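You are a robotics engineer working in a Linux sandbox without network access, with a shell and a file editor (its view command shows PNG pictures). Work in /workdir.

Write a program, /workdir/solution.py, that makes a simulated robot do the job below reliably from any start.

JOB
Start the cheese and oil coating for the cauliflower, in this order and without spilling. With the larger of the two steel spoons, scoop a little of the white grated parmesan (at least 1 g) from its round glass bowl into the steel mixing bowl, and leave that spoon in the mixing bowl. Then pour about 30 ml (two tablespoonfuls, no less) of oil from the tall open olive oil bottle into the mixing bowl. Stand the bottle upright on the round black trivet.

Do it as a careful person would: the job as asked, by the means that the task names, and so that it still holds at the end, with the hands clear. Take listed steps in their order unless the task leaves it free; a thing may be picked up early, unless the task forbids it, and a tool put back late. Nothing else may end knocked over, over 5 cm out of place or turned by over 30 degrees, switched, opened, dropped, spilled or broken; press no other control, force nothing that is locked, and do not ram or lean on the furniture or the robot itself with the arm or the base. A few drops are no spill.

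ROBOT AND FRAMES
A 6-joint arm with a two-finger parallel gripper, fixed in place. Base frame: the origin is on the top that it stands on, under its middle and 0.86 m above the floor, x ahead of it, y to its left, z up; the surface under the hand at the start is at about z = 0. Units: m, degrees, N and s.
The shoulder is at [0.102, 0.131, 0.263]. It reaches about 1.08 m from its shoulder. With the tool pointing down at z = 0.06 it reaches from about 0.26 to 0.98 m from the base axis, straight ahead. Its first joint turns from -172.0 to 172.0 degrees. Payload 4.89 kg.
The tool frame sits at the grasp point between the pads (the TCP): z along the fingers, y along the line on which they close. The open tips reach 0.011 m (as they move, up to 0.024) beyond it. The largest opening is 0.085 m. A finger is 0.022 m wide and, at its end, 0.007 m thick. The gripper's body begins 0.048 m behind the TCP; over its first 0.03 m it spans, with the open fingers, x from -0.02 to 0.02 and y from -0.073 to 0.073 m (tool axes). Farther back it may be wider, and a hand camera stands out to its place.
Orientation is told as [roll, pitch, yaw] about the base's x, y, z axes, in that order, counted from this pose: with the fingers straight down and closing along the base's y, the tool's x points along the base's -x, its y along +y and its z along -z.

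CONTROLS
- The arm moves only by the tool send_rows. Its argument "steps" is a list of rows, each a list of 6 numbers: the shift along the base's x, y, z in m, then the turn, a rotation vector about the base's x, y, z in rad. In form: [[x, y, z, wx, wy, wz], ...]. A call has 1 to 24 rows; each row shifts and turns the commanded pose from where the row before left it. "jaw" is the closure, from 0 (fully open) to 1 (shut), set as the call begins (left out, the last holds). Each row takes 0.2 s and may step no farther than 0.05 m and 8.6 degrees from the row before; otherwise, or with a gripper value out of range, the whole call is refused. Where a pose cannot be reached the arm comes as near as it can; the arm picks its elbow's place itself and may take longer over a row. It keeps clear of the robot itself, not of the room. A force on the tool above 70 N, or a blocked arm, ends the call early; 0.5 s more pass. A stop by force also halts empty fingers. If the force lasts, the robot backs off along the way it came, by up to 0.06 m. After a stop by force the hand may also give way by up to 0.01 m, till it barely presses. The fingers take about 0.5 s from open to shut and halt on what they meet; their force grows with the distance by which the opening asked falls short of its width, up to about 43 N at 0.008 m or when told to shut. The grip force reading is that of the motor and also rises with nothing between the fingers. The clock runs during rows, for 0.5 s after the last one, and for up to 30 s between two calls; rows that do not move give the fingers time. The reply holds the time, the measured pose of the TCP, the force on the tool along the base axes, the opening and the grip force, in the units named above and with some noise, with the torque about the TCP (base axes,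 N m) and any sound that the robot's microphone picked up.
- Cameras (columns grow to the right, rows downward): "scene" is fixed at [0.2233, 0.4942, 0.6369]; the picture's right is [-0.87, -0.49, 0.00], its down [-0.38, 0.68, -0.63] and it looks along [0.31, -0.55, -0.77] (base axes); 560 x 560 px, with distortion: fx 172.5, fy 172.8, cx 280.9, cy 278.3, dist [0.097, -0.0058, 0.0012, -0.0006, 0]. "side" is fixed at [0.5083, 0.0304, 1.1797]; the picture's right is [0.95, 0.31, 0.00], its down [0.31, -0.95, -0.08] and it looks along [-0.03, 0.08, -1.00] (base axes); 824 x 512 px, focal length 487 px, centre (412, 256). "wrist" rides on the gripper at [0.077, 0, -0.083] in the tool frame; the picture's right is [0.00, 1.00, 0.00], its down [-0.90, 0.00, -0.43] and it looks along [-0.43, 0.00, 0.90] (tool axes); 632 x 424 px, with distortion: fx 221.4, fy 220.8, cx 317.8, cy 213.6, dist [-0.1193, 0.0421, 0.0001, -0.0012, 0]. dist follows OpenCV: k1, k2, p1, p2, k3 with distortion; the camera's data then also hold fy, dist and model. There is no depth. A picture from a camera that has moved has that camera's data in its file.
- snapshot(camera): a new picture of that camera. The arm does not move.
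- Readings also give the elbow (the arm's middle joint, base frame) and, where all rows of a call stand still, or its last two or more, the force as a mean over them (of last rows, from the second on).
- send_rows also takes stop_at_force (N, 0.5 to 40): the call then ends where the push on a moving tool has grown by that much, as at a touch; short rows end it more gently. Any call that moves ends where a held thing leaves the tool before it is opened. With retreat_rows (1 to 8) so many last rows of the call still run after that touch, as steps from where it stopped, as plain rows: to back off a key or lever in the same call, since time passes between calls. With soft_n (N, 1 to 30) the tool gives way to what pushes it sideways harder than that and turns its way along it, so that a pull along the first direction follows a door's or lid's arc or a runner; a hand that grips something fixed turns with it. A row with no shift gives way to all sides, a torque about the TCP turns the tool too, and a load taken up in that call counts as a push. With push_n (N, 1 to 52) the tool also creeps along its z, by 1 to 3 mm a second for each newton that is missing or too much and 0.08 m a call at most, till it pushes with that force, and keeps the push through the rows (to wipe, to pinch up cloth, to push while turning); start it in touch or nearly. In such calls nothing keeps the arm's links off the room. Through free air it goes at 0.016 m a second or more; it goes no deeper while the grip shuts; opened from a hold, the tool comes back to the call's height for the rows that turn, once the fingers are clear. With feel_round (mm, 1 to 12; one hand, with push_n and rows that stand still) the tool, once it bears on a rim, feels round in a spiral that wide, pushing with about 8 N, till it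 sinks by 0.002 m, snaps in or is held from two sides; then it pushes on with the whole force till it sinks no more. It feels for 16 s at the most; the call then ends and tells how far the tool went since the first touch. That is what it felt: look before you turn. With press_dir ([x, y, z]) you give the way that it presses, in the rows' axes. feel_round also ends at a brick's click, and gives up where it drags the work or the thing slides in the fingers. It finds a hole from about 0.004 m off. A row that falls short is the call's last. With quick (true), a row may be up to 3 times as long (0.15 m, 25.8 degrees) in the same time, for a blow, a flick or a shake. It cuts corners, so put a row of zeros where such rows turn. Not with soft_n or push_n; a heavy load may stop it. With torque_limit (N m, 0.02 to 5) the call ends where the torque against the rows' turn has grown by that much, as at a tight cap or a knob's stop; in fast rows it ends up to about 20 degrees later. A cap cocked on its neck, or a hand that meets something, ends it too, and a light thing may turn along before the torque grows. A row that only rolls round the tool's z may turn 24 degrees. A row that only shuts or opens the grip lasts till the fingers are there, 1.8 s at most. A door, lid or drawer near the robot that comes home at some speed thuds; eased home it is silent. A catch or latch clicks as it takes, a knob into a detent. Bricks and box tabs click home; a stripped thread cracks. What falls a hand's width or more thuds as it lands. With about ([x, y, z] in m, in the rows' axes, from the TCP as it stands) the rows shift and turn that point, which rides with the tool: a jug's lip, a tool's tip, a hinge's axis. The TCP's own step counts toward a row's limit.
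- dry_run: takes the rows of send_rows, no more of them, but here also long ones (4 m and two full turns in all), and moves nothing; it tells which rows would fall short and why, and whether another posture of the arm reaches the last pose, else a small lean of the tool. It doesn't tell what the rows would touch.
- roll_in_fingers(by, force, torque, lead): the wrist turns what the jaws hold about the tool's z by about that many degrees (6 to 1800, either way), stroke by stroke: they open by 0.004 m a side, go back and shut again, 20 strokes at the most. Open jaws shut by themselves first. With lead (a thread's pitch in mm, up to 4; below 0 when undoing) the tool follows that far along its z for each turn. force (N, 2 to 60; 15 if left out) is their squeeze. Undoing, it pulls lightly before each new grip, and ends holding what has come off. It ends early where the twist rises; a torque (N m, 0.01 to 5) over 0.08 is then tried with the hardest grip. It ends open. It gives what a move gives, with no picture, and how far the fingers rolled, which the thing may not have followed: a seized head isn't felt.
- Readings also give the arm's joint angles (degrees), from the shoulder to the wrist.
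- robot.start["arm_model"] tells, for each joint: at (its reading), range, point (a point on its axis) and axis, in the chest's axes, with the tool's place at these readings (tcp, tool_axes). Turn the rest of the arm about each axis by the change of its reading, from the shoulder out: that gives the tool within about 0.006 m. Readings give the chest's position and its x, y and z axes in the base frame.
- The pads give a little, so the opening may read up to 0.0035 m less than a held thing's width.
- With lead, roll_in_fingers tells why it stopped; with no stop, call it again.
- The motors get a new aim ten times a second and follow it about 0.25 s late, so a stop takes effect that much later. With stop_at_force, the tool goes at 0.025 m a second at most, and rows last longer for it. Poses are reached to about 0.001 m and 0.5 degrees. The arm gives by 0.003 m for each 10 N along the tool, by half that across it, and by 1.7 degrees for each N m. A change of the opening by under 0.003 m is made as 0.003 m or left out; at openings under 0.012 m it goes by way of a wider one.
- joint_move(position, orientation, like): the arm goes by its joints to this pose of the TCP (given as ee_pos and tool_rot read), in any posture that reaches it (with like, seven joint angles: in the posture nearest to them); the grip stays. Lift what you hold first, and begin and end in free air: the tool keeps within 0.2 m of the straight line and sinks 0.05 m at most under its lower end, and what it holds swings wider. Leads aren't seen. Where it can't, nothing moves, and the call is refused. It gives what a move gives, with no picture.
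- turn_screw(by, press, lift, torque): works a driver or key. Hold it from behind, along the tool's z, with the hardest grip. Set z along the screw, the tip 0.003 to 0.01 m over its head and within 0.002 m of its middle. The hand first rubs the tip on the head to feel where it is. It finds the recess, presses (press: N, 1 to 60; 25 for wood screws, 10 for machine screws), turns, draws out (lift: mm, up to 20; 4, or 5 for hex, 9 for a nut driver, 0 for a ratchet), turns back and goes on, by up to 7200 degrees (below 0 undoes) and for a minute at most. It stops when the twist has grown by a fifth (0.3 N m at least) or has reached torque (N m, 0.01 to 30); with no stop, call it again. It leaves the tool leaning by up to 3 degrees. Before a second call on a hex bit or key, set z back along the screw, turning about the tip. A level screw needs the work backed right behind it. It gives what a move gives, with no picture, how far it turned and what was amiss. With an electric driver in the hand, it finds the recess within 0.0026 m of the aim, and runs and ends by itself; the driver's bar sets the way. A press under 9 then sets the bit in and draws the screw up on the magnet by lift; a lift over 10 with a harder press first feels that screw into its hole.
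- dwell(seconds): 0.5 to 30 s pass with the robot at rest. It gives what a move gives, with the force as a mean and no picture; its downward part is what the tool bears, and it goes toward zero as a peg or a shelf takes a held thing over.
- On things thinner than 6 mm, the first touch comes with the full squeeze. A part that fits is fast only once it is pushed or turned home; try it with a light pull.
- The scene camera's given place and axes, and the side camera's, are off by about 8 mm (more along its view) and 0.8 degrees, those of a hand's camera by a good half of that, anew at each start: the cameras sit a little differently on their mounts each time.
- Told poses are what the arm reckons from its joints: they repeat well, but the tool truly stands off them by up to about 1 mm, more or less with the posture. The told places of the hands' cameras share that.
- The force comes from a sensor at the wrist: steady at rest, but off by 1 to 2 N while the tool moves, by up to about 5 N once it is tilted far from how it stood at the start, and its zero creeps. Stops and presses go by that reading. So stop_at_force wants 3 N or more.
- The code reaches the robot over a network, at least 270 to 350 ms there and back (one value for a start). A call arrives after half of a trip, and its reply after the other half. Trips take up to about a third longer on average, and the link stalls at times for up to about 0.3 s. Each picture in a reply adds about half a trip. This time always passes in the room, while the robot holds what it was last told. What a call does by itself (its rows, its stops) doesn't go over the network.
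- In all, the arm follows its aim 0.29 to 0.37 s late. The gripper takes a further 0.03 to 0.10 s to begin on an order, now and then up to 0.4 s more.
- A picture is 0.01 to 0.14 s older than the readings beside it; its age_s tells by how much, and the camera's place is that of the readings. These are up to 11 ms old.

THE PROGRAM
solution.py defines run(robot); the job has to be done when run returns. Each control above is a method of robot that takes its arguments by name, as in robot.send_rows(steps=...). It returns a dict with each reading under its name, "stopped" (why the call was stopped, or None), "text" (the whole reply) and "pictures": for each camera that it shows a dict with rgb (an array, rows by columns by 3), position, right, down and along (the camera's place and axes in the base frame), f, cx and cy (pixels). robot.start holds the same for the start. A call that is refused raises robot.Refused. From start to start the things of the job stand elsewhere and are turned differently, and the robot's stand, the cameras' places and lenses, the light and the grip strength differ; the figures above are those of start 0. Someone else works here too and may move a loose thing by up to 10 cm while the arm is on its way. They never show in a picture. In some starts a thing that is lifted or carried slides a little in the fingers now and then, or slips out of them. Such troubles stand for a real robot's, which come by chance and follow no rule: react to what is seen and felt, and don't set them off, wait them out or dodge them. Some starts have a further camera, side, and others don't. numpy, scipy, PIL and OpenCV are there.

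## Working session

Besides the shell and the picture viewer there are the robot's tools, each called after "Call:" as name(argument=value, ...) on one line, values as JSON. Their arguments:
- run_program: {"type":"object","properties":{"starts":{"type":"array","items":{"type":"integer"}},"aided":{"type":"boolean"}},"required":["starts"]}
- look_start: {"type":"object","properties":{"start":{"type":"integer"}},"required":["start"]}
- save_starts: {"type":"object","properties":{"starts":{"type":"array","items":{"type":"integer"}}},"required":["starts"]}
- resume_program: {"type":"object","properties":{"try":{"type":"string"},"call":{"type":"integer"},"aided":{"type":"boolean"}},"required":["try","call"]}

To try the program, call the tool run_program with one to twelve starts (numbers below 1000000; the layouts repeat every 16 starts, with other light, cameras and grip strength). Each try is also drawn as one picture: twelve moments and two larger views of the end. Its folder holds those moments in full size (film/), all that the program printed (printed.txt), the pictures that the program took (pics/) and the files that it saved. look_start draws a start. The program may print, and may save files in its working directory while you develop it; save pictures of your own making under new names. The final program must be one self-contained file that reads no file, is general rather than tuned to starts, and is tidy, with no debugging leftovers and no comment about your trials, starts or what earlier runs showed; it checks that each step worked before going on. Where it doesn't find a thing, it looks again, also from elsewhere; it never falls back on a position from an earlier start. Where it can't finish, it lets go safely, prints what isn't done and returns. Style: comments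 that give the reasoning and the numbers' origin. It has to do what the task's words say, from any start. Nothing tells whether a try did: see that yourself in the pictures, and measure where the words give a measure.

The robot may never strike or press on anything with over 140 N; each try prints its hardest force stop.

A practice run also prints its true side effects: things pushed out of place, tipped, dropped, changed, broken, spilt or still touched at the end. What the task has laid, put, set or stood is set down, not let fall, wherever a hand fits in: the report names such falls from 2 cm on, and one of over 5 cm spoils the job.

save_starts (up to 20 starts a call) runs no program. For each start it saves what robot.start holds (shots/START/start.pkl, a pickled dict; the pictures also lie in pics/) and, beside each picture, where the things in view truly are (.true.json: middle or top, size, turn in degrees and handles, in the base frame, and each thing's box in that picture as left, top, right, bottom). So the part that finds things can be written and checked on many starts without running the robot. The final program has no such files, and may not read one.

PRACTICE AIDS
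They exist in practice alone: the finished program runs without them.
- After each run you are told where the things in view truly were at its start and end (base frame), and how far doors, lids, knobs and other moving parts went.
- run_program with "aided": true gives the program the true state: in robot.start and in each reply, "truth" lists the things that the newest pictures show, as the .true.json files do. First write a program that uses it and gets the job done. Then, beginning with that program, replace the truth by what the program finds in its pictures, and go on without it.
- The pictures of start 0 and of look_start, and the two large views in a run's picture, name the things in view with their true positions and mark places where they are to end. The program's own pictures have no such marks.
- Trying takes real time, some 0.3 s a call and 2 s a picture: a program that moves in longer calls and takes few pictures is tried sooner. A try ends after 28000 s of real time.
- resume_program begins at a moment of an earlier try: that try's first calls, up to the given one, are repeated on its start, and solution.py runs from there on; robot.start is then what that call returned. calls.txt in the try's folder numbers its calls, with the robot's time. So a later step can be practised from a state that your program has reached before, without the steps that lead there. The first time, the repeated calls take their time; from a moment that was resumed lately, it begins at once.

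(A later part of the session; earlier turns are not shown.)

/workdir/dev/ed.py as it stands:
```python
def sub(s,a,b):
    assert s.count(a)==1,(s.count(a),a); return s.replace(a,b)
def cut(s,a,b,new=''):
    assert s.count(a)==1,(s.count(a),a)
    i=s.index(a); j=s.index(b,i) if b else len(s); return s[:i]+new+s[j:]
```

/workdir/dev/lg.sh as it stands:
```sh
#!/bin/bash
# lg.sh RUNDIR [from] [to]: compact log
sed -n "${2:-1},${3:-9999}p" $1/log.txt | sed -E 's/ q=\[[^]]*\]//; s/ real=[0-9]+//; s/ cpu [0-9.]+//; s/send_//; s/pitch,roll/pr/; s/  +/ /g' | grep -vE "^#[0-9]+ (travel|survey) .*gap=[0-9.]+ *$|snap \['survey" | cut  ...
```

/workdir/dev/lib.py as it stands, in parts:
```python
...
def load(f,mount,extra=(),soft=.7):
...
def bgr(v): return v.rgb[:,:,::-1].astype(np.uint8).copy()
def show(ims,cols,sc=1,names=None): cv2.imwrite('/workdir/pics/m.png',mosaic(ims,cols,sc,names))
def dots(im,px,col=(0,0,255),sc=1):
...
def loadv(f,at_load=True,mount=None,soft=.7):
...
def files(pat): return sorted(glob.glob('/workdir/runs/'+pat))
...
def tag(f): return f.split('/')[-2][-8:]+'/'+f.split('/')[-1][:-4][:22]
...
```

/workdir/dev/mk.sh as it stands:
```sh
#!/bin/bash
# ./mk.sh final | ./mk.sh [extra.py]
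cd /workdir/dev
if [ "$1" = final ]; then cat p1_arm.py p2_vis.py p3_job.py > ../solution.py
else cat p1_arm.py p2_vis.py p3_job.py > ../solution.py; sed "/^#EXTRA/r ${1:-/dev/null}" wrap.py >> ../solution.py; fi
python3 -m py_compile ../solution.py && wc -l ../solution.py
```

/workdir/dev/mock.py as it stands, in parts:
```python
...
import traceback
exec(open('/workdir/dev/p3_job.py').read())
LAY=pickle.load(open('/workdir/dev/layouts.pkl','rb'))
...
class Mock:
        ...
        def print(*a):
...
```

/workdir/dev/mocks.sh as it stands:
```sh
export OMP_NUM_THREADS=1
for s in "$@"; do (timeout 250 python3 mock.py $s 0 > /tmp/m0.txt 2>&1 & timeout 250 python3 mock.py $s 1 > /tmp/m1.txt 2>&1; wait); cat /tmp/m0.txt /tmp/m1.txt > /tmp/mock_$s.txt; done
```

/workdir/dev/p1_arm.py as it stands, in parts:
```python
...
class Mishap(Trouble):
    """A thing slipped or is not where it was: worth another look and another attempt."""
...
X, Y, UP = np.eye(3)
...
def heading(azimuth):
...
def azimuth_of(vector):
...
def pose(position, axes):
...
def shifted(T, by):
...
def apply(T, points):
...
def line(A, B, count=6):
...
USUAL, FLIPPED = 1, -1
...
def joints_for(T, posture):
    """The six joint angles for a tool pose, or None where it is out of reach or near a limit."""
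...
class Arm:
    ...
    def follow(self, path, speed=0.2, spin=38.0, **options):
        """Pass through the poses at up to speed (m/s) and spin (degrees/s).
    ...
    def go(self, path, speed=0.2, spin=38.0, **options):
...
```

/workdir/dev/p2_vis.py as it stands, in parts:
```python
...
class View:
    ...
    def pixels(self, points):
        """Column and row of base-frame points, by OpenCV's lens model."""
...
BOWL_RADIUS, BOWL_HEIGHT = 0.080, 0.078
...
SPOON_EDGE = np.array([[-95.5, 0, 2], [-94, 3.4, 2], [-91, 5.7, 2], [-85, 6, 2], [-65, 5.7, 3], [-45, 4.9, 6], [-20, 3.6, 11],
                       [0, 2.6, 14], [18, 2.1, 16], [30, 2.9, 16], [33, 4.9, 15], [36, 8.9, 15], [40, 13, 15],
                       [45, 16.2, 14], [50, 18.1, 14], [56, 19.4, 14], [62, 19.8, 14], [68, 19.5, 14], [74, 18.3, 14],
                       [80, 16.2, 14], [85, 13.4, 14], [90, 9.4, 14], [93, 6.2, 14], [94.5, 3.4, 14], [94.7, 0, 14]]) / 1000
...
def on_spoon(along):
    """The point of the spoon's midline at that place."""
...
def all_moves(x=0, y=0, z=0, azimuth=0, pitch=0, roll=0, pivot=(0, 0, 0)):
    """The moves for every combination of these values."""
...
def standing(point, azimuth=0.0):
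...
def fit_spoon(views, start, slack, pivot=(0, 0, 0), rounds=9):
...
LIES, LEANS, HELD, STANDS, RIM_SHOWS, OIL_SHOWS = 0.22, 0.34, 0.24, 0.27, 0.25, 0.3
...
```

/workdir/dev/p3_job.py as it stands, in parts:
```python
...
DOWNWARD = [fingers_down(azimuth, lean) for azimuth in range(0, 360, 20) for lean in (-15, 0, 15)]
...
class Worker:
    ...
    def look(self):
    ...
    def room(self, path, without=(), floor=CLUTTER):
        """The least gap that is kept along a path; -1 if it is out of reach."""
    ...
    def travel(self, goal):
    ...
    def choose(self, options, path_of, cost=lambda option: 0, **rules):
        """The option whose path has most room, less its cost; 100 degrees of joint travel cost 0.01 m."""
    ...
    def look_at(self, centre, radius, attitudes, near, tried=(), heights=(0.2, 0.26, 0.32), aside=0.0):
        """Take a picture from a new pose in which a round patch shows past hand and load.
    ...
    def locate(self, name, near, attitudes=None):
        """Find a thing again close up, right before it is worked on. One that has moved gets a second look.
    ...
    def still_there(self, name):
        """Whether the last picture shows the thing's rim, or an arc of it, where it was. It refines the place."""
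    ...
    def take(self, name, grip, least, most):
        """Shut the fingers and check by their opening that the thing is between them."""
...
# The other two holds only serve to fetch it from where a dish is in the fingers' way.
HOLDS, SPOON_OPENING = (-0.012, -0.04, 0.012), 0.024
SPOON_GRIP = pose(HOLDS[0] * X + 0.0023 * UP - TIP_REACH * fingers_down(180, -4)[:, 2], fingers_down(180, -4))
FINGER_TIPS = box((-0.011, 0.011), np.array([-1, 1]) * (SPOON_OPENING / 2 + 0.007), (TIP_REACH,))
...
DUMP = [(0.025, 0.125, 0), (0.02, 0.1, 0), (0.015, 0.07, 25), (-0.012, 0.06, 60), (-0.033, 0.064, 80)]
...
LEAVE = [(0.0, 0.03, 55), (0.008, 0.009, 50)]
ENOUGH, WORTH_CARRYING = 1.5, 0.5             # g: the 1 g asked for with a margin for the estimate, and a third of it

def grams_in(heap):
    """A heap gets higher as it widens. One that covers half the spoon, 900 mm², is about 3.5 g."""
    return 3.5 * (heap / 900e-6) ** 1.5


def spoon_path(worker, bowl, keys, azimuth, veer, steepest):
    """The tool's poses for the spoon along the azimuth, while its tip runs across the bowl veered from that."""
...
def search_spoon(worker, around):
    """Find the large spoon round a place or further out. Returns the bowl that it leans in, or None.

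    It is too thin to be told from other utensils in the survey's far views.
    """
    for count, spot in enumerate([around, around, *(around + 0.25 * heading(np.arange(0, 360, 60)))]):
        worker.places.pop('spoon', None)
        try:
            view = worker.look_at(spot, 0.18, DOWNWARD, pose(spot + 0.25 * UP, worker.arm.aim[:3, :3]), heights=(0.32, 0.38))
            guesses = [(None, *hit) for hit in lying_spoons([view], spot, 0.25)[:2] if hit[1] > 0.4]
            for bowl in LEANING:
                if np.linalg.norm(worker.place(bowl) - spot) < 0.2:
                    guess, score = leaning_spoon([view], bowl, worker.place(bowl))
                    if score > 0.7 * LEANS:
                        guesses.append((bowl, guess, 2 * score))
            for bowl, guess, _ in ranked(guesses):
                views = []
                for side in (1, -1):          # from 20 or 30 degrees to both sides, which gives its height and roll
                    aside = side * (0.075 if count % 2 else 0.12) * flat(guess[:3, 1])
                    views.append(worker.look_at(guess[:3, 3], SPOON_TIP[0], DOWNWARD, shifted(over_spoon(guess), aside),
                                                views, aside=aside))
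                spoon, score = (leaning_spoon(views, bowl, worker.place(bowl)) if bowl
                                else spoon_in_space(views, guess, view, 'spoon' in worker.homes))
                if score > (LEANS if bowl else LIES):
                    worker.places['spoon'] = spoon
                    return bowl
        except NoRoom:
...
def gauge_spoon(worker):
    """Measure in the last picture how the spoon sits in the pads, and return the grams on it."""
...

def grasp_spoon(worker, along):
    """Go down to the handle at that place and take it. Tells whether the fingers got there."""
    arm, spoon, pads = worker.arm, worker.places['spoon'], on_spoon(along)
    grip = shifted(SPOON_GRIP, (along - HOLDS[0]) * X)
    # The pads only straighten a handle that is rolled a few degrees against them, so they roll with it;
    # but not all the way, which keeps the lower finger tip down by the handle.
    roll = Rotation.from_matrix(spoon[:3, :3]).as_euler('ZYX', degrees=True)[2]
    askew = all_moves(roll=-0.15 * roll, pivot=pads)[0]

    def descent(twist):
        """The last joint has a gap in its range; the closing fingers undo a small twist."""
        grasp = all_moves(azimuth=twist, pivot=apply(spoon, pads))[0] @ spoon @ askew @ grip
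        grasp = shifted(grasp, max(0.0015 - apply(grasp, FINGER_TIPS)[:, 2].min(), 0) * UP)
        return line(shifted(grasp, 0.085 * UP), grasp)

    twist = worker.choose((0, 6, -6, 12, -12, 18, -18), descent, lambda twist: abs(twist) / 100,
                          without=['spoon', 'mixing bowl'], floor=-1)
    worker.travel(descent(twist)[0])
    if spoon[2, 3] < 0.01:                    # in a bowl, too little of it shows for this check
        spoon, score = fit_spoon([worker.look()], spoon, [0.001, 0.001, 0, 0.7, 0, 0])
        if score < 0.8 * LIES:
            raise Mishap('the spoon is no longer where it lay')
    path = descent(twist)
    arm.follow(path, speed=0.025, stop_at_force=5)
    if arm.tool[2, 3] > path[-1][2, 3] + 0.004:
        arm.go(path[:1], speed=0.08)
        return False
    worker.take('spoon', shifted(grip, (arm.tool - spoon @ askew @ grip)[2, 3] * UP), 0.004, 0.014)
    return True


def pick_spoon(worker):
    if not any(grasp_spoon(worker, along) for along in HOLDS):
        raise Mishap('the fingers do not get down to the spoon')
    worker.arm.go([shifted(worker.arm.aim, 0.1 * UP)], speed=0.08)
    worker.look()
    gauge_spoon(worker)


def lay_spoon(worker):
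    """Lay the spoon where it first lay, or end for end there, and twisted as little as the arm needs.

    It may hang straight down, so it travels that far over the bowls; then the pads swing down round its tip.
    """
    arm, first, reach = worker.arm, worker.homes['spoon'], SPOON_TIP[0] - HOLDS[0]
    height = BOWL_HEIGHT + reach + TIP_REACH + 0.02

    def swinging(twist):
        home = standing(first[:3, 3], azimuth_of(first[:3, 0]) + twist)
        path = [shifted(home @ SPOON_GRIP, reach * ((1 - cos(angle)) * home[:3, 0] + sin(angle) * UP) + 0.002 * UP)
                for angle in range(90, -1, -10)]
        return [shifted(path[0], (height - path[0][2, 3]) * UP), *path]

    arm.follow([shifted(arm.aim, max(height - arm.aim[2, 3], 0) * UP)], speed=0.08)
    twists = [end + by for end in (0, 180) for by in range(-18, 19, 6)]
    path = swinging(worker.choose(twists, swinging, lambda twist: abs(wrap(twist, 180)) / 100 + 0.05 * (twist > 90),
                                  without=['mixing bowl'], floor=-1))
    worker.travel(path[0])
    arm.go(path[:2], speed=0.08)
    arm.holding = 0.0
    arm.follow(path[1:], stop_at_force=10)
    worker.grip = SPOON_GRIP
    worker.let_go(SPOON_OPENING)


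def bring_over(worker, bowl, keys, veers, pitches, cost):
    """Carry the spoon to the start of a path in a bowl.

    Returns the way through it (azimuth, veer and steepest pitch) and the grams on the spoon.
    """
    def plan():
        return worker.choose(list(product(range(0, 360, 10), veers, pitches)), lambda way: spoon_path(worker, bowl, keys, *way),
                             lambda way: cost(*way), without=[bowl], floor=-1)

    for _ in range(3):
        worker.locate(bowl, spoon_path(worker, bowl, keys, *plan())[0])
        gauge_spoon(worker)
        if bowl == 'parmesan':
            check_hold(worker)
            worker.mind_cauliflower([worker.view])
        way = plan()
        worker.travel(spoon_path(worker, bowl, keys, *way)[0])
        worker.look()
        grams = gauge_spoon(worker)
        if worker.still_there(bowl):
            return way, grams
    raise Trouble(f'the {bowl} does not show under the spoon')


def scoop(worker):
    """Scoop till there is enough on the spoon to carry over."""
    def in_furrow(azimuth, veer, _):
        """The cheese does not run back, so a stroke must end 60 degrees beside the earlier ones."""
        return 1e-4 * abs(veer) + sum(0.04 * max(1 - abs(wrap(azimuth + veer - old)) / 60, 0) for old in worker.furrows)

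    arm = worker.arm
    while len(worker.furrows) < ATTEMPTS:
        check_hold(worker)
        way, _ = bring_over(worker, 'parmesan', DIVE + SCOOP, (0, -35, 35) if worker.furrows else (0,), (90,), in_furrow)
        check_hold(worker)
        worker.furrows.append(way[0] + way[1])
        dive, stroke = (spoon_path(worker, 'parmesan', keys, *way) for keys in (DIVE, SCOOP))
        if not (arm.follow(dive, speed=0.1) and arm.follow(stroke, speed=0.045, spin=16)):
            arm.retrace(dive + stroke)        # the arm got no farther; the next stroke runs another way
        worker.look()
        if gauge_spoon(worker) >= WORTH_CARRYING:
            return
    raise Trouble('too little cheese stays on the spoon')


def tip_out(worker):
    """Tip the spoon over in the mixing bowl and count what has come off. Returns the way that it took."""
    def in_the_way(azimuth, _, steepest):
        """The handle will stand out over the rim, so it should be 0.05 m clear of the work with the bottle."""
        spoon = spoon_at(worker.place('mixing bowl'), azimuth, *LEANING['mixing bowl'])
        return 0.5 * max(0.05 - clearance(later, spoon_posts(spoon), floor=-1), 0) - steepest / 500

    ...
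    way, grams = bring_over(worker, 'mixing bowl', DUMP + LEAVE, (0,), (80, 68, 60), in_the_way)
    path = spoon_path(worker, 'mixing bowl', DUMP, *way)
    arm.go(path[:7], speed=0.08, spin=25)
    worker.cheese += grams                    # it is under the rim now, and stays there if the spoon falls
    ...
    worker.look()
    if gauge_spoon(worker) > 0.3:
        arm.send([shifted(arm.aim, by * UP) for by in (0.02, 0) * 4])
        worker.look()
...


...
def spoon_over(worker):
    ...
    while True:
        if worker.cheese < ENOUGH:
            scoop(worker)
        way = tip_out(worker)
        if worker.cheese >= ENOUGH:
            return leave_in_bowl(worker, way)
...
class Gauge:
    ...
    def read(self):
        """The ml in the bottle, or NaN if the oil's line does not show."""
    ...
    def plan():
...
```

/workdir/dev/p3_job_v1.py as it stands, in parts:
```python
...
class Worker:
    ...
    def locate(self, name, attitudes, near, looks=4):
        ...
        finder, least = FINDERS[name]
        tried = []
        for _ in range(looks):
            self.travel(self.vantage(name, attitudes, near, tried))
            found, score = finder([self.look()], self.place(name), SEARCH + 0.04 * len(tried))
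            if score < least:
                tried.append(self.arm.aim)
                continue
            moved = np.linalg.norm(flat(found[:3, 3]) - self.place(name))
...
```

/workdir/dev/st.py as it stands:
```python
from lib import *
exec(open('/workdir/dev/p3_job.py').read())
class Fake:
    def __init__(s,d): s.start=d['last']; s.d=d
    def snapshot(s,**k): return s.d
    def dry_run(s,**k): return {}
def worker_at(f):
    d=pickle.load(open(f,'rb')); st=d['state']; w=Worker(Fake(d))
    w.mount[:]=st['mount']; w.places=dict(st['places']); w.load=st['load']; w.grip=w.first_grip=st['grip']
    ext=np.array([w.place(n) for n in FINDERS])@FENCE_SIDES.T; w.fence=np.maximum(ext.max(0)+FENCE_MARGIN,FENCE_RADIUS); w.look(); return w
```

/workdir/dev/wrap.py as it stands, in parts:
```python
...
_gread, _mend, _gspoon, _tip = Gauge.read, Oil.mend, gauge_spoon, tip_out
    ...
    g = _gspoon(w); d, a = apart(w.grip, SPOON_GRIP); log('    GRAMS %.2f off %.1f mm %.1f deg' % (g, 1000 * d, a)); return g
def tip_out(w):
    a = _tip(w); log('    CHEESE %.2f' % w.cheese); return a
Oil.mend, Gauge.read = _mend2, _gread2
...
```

View /workdir/pics/m.png

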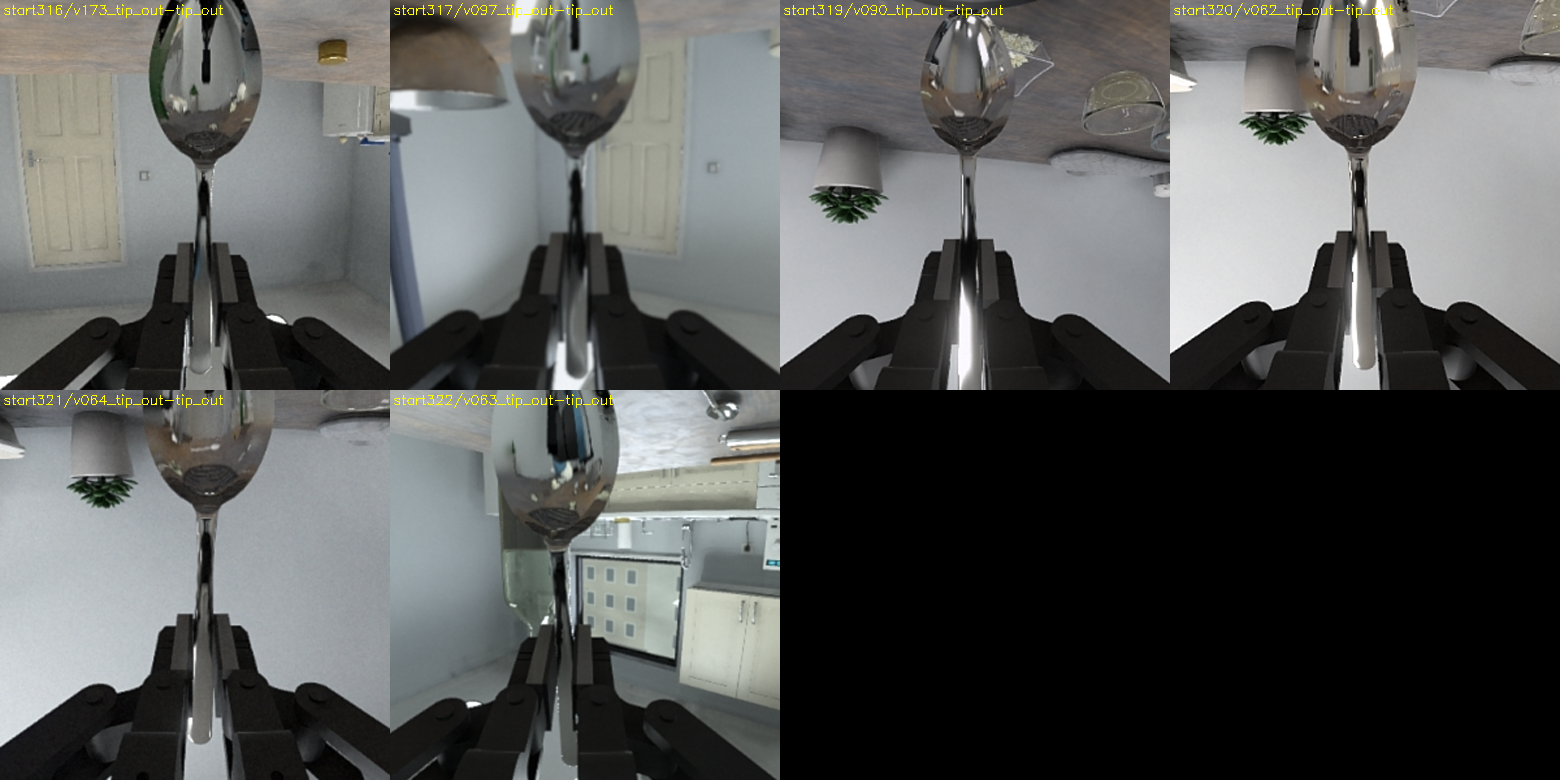

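```bash
cd /workdir/runs; ls 025_start321 | grep -v pkl; ls 025_start321/film; cat 025_start321/printed.txt; python3 -c "
from PIL import Image; print(Image.open('025_start321/film.png').size)"; cd ../dev; cat heappics.py
```

```text
calls.txt
film
film.png
log.txt
pics
printed.txt
solution.py
00_0s.png
01_15s.png
02_29s.png
03_44s.png
04_55s.png
05_69s.png
06_81s.png
07_98s.png
08_109s.png
09_118s.png
10_134s.png
11_149s.png
estimated [np.float64(5.02)]
Stopped: done. Not done: spoon left in the bowl, oil into the bowl, bottle on the trivet.
(1280, 1000)
from lib import *
import re
ims=[];nm=[]
for d in files(sys.argv[1]):
  for f in sorted(glob.glob(d+'/v*bring_over-tip*')+glob.glob(d+'/v*_scoop-*')+glob.glob(d+'/v*locate-bring*')):
    v=loadv(f,soft=1.2); T,sc=held_spoon(v,v.held,v.held,on_spoon(-.012))
    g=np.stack(np.meshgrid(np.arange(.035,.105,.00042),np.arange(-.03,.03,.00042),indexing='ij'),-1)
    P=np.concatenate([g,np.full(g.shape[:2]+(1,),.016)],-1)[::-1,::-1]
    ims.append(read(v.rgb,v.pixels(apply(T,P)))[:,:,::-1].astype(np.uint8).copy()); nm.append(d.split('start')[-1]+f.split('/')[-1][:4]+' %.0f'%(1e3*heap_on(v,T)))
show(ims,10,1,nm)
```

View /workdir/runs/025_start321/film.png

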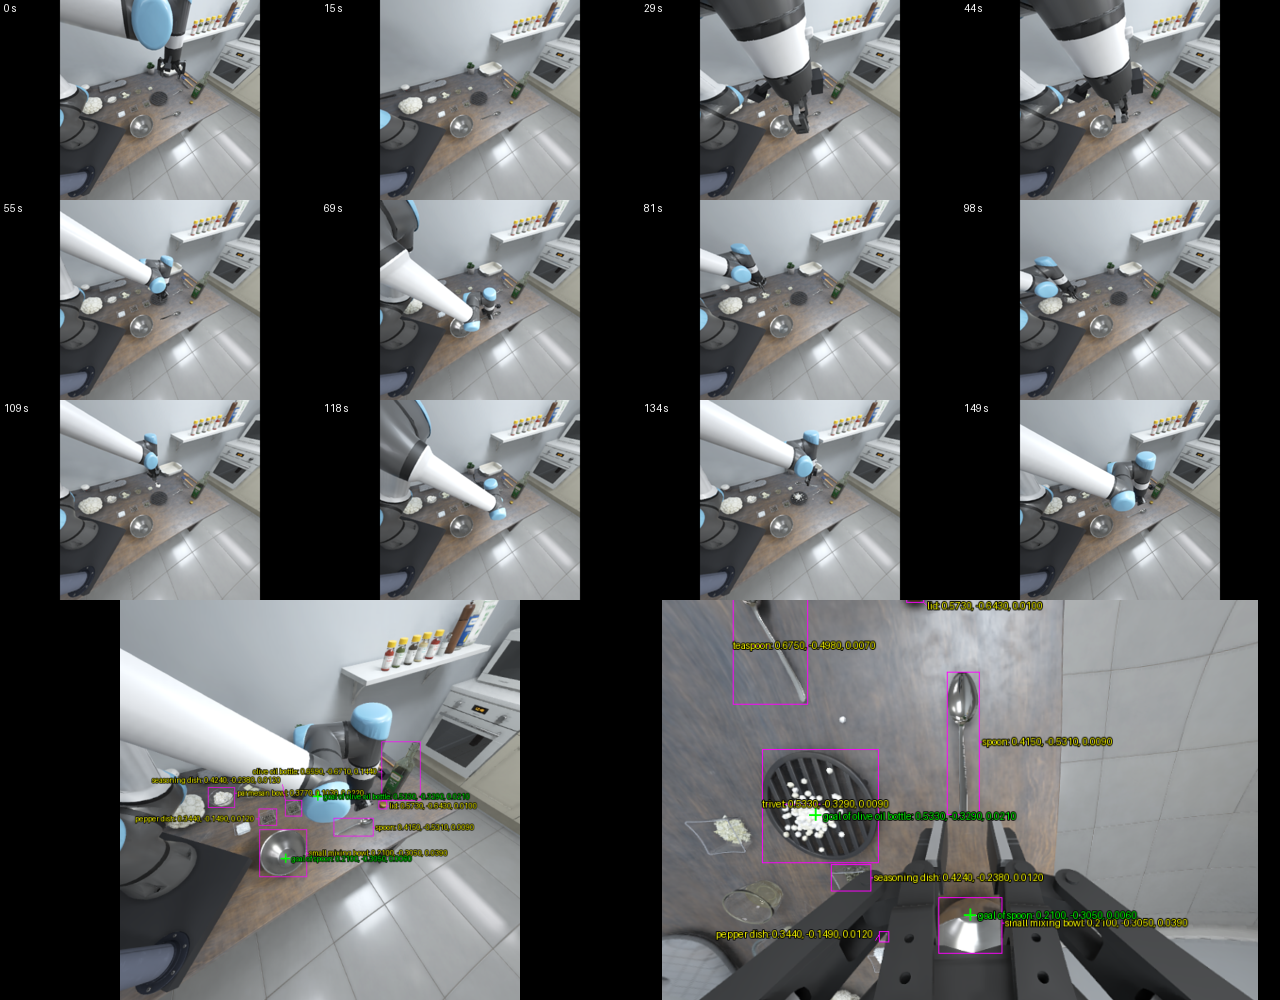

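```bash
cd /workdir/dev; python3 - <<'EOF'
import cv2,numpy as np
ims=[cv2.imread('/workdir/runs/025_start%d/film.png'%s)[600:1000,660:1260] for s in (316,317,319,320,321,322)]
cv2.imwrite('/workdir/pics/m.png',np.vstack([np.hstack(ims[:3]),np.hstack(ims[3:])]))
EOF
```

```text
(no output)
```

View /workdir/pics/m.png

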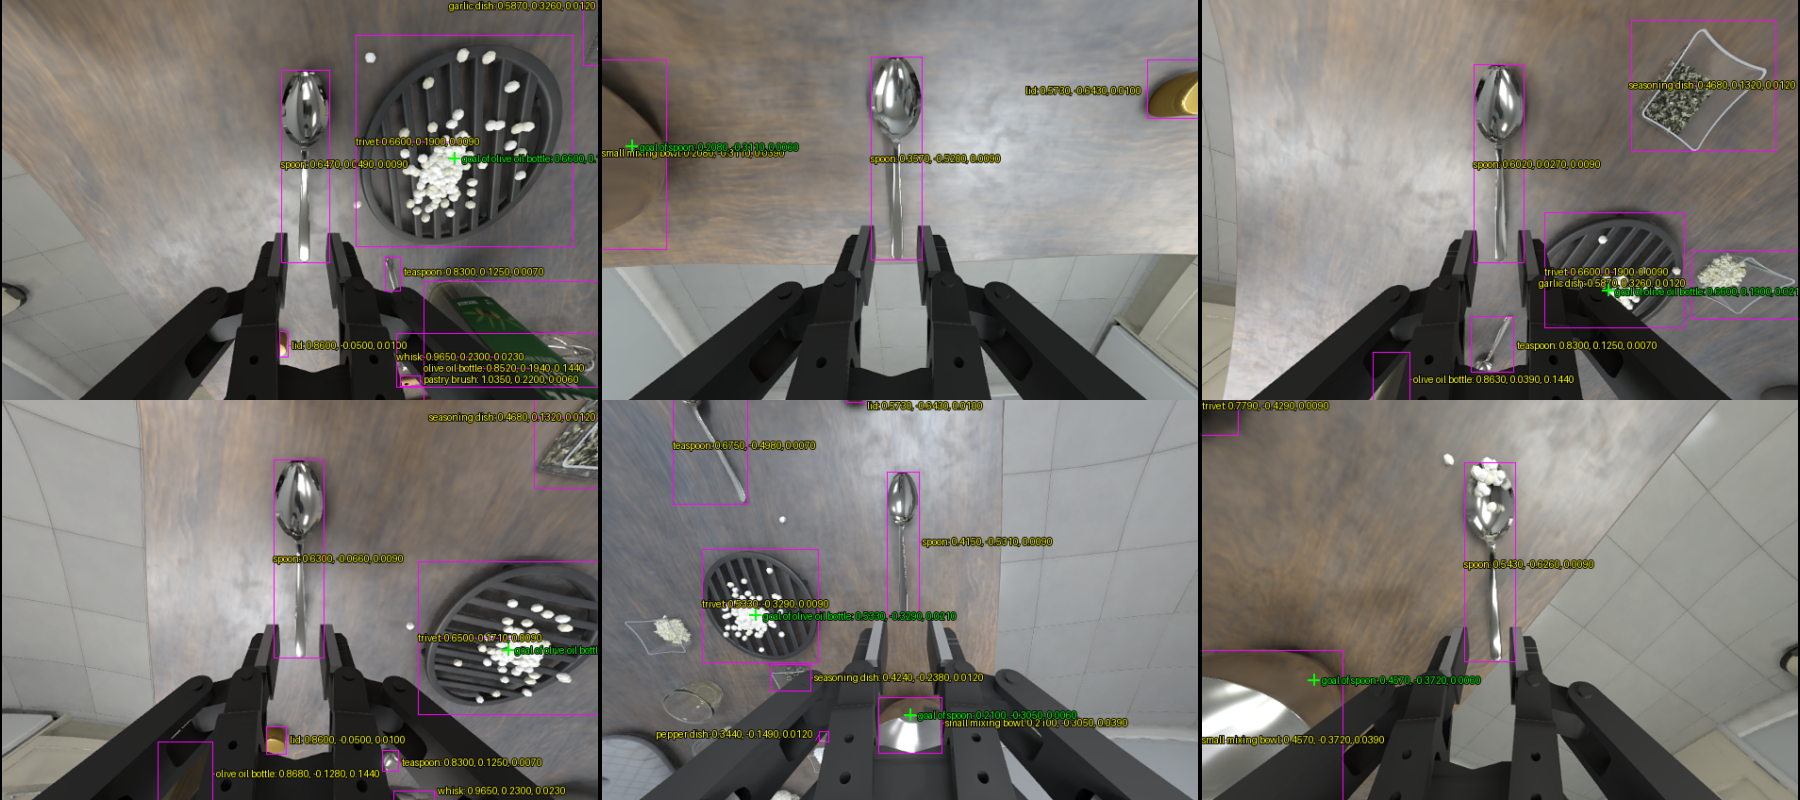

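```bash
cd /workdir/dev; cat > t82.py <<'EOF'
from st import *
w=worker_at(files('025_start318/v050*')[0])
for r,yaws in ((.95,range(0,360,30)),(.98,range(0,360,30)),(1.0,range(0,360,30))):
  for lean in (0,10,-10):
    out=[]
    for yaw in yaws:
        sp=standing(r*heading(-37),yaw-37); g=sp@all_moves(pitch=lean,pivot=on_spoon(-.012))[0]@SPOON_GRIP
        out.append(''.join('o' if joints_for(shifted(g,h*UP),USUAL) is not None else '-' for h in (0,.05,.085,.1)))
    print(r,lean,' '.join(out))
sp=standing([.758,-.571,0],130); w.places['spoon']=sp
for tw in (0,6,-6,12,-12,18,-18):
    g=all_moves(azimuth=tw,pivot=sp[:3,3])[0]@sp@SPOON_GRIP; p=line(shifted(g,.085*UP),g)
    print(tw,joints_for(p[0],USUAL),joints_for(p[-1],USUAL),w.room(p,without=['spoon','mixing bowl'],floor=-1))
EOF
python3 t82.py; python3 -c "
import pickle,numpy as np
L=pickle.load(open('/workdir/dev/layouts.pkl','rb'))
print([(round(float(np.hypot(*l['spoon']['centre'][:2])),2), int((l['spoon']['yaw']-np.degrees(np.arctan2(l['spoon']['centre'][1],l['spoon']['centre'][0])))%360)) for l in L])"
```

```text
0.95 0 oooo oooo oooo oooo oo-- ---- ---- ---- oo-- oooo oooo oooo
0.95 10 oo-- ooo- oooo oooo oooo oooo oooo oooo oooo oooo oooo ooo-
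0.95 -10 oooo oooo oooo oooo ---- ---- ---- ---- ---- oooo oooo oooo
0.98 0 oooo oooo oo-- ---- ---- ---- ---- ---- ---- ---- ooo- oooo
0.98 10 ---- ---- ---- ---- ---- oo-- oo-- o--- ---- ---- ---- ----
0.98 -10 oooo oooo oooo ---- ---- ---- ---- ---- ---- ---- oooo oooo
1.0 0 ---- ---- ---- ---- ---- ---- ---- ---- ---- ---- ---- ----
1.0 10 ---- ---- ---- ---- ---- ---- ---- ---- ---- ---- ---- ----
1.0 -10 oooo oooo oo-- ---- ---- ---- ---- ---- ---- ---- oooo oooo
0 None None -1.0
6 None None -1.0
-6 None None -1.0
12 None None -1.0
-12 None None -1.0
18 None None -1.0
-18 None None -1.0
[(0.59, 137), (0.69, 286), (0.6, 241), (0.93, 303), (0.89, 49), (0.81, 332), (0.69, 69), (0.83, 276), (0.68, 336), (0.63, 279), (0.9, 179), (0.6, 24), (0.63, 199), (0.61, 358), (0.83, 40), (0.91, 240)]
```

```bash
cd /workdir/dev; cat > e_v8.py <<'EOF'
from ed import *
s=open('p3_job.py').read()
s=cut(s,"def grasp_spoon(worker, along):","def lay_spoon(",'''def grasp_spoon(worker, along):
    """Go down to the handle at that place and take it. Tells whether the fingers got there."""
    arm, spoon, pads = worker.arm, worker.places['spoon'], on_spoon(along)
    # The pads only straighten a handle that is rolled a few degrees against them, so they roll with it;
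    # but not all the way, which keeps the lower finger tip down by the handle.
    roll = Rotation.from_matrix(spoon[:3, :3]).as_euler('ZYX', degrees=True)[2]
    askew = all_moves(roll=-0.15 * roll, pivot=pads)[0]

    def grip_for(pitch):
        return all_moves(pitch=pitch, pivot=pads)[0] @ shifted(SPOON_GRIP, (along - HOLDS[0]) * X)

    def descent(option):
        """A twist, which the closing fingers undo, bridges the gap in the last joint's range; a pitch adds reach."""
        grasp = all_moves(azimuth=option[0], pivot=apply(spoon, pads))[0] @ spoon @ askew @ grip_for(option[1])
        grasp = shifted(grasp, max(0.0015 - apply(grasp, FINGER_TIPS)[:, 2].min(), 0) * UP)
        return line(shifted(grasp, LIFT * UP), grasp)

    option = worker.choose(list(product(range(-18, 19, 6), (0, 9, -9, 22, -22))), descent, lambda option: np.abs(option).sum() / 100,
                           without=['spoon', 'mixing bowl'], floor=-1)
    worker.travel(descent(option)[0])
    if spoon[2, 3] < 0.01:                    # in a bowl, too little of it shows for this check
        spoon, score = fit_spoon([worker.look()], spoon, [0.001, 0.001, 0, 0.7, 0, 0])
        if score < 0.8 * LIES:
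            raise Mishap('the spoon is no longer where it lay')
    path, grip = descent(option), grip_for(option[1])
    arm.follow(path, speed=0.025, stop_at_force=5)
    if arm.tool[2, 3] > path[-1][2, 3] + 0.004:
        arm.go(path[:1], speed=0.08)
        return False
    worker.take('spoon', shifted(grip, (arm.tool - spoon @ askew @ grip)[2, 3] * UP), 0.004, 0.014)
    return True


def pick_spoon(worker):
    if not any(grasp_spoon(worker, along) for along in HOLDS):
        raise Mishap('the fingers do not get down to the spoon')
    worker.arm.go([shifted(worker.arm.aim, LIFT * UP)], speed=0.08)
    worker.look()
    gauge_spoon(worker)


''')
s=sub(s,"HOLDS, SPOON_OPENING = (-0.012, -0.04, 0.012), 0.024","HOLDS, SPOON_OPENING = (-0.012, -0.04, 0.012), 0.024\nLIFT = BOWL_HEIGHT + 0.01                     # the hand comes from and returns to that far over its grip")
s=sub(s,"""    \"\"\"Lay the spoon where it first lay, or end for end there, and twisted as little as the arm needs.
""","""    \"\"\"Lay the spoon where it first lay, or end for end there; twisted or nearer only as far as the arm needs.
""")
s=sub(s,"""    def swinging(twist):
        home = standing(first[:3, 3], azimuth_of(first[:3, 0]) + twist)
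""","""    def swinging(option):
        end, twist, nearer = option
        home = standing(first[:3, 3] - nearer * heading(azimuth_of(first[:3, 3])), azimuth_of(first[:3, 0]) + end + twist)
""")
s=cut(s,"    twists = [end + by for end","    worker.travel(path[0])\n    arm.go(path[:2]","""    path = swinging(worker.choose(list(product((0, 180), range(-18, 19, 6), (0, 0.03, 0.06, 0.1))), swinging,
                                  lambda option: np.abs(option) @ [0.0003, 0.01, 4], without=['mixing bowl'], floor=-1))
""")
s=sub(s,"""ENOUGH, WORTH_CARRYING = 1.5, 0.5             # g: the 1 g asked for with a margin for the estimate, and a third of it""",
"""ENOUGH, WORTH_CARRYING = 1.4, 0.4             # g: the 1 g asked for, with a margin as the estimate may be a quarter high""")
s=sub(s,"""is about 3.5 g.\"\"\"
    return 3.5 * (heap""","""is about 2.8 g.\"\"\"
    return 2.8 * (heap""")
s=sub(s,"""        worker.locate(bowl, spoon_path(worker, bowl, keys, *plan())[0])
        gauge_spoon(worker)
""","""        worker.locate(bowl, spoon_path(worker, bowl, keys, *plan())[0])
        grams = gauge_spoon(worker)
""")
s=sub(s,"""        grams = gauge_spoon(worker)
        if worker.still_there(bowl):""","""        grams = min(gauge_spoon(worker), grams)           # highlights can only add to a reading
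        if worker.still_there(bowl):""")
s=sub(s,'"""Scoop till there is enough on the spoon to carry over."""','"""Scoop till there is enough on the spoon to carry over, and return its grams."""')
s=sub(s,"""        if gauge_spoon(worker) >= WORTH_CARRYING:
            return
""","""        grams = gauge_spoon(worker)
        if grams >= WORTH_CARRYING:
            return grams
""")
s=sub(s,"def tip_out(worker):","def tip_out(worker, scooped):")
s=sub(s,"""    path = spoon_path(worker, 'mixing bowl', DUMP, *way)
    arm.go(path[:7]""","""    path, grams = spoon_path(worker, 'mixing bowl', DUMP, *way), min(grams, scooped)
    arm.go(path[:7]""")
s=sub(s,"if gauge_spoon(worker) > 0.3:","if gauge_spoon(worker) > 0.25:")
s=sub(s,"""        if worker.cheese < ENOUGH:
            scoop(worker)
        way = tip_out(worker)
""","""        way = tip_out(worker, scoop(worker) if worker.cheese < ENOUGH else 0.0)
""")
open('p3_job.py','w').write(s)
s=open('wrap.py').read()
s=sub(s,"def tip_out(w):\n    a = _tip(w);","def tip_out(w, g):\n    a = _tip(w, g);")
open('wrap.py','w').write(s)
EOF
PYTHONPATH=. python3 e_v8.py; for s in 322 323; do ./lg.sh ../runs/025_start$s | grep -B3 "PRINT Stopped" | cut -c1-120; done
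cat > t83.py <<'EOF'
from lib import *
ims=[];nm=[]
for f in files('024_start306/v02[69]*')+files('024_start306/v067*'):
    v=loadv(f); im=bgr(v); dots(im,v.pixels(apply(standing([.544,-.626,0],-9),SPOON_EDGE[[0,-1]]+[0,0.03,0]))); ims.append(im); nm.append(tag(f))
show(ims,3,1,nm)
EOF
python3 t83.py
```

```text
 choose (270, 0, 0, 10) room 0.040
 choose (np.float64(-14.751737405385441), 1, 0) room 0.028
 choose (200, 0, 80) room 0.027
PRINT Stopped: there is no clear way for the arm. Not done: cheese into the bowl, spoon left in the bowl, oil into the b
 choose (0, 0, 0, 10) room 0.040
 choose (np.float64(29.89769278356874), 1, 0) room 0.028
 choose (270, 0, 68) room 0.055
PRINT Stopped: there is no clear way for the arm. Not done: cheese into the bowl, spoon left in the bowl, oil into the b
```

View /workdir/pics/m.png

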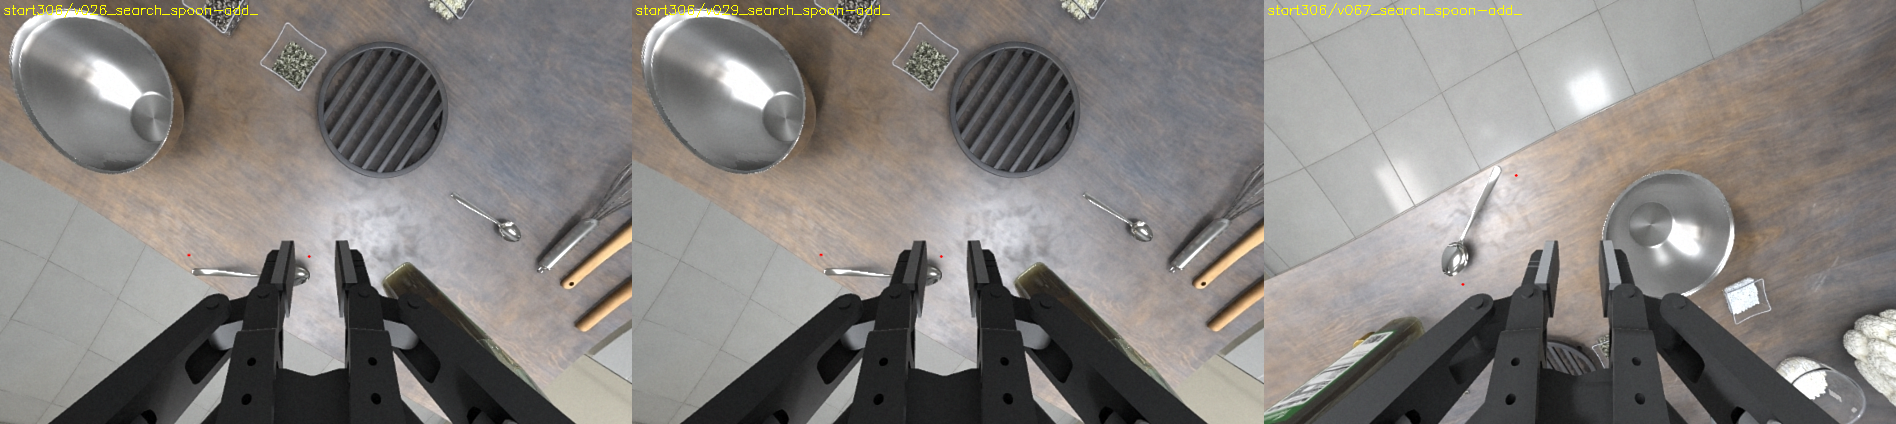

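```bash
cd /workdir/dev; python3 - <<'EOF'
from ed import *
s=open('p3_job.py').read()
s=sub(s,"""    for count, spot in enumerate([around, around, *(around + 0.25 * heading(np.arange(0, 360, 60)))]):
        worker.places.pop('spoon', None)
        try:
            view = worker.look_at(spot, 0.18, DOWNWARD, pose(spot + 0.25 * UP, worker.arm.aim[:3, :3]), heights=(0.32, 0.38))
""","""    tried = []
    for spot in [around, around, *(around + 0.25 * heading(np.arange(0, 360, 60)))]:
        worker.places.pop('spoon', None)
        try:
            view = worker.look_at(spot, 0.18, DOWNWARD, pose(spot + 0.25 * UP, worker.arm.aim[:3, :3]), tried, (0.32, 0.38))
            tried.append(view)
""")
s=sub(s,"(0.075 if count % 2 else 0.12)","(0.12 if len(tried) % 2 else 0.075)")
open('p3_job.py','w').write(s)
EOF
bash mocks.sh 3; cut -c1-150 /tmp/mock_3.txt | grep -v "^  moved" ; ./mk.sh
```

```text
100 t=258 n=72 cpu=6 bring120,0,90:24 T(look_at)-9000
102 t=265 n=73 cpu=6 T(look_at)-9000
104 t=249 n=72 cpu=6 
106 t=248 n=71 cpu=5 bring80,0,90:21 T(look_at)-9000
108 t=264 n=73 cpu=6 bring280,0,90:14 T(look_at)-9000
110 t=256 n=74 cpu=6 
112 t=257 n=71 cpu=5 bring120,0,90:24
114 t=258 n=72 cpu=6 
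101 t=262 n=73 cpu=6 bring120,0,90:24 T(look_at)-9000
103 t=266 n=75 cpu=6 
105 t=261 n=72 cpu=6 
107 t=260 n=75 cpu=6 
109 t=254 n=72 cpu=5 
111 t=250 n=71 cpu=5 bring140,0,90:-2 T(look_at)-9000
113 t=252 n=71 cpu=5 bring80,0,90:21 T(look_at)-9000
115 t=260 n=74 cpu=6 
1900 ../solution.py
```

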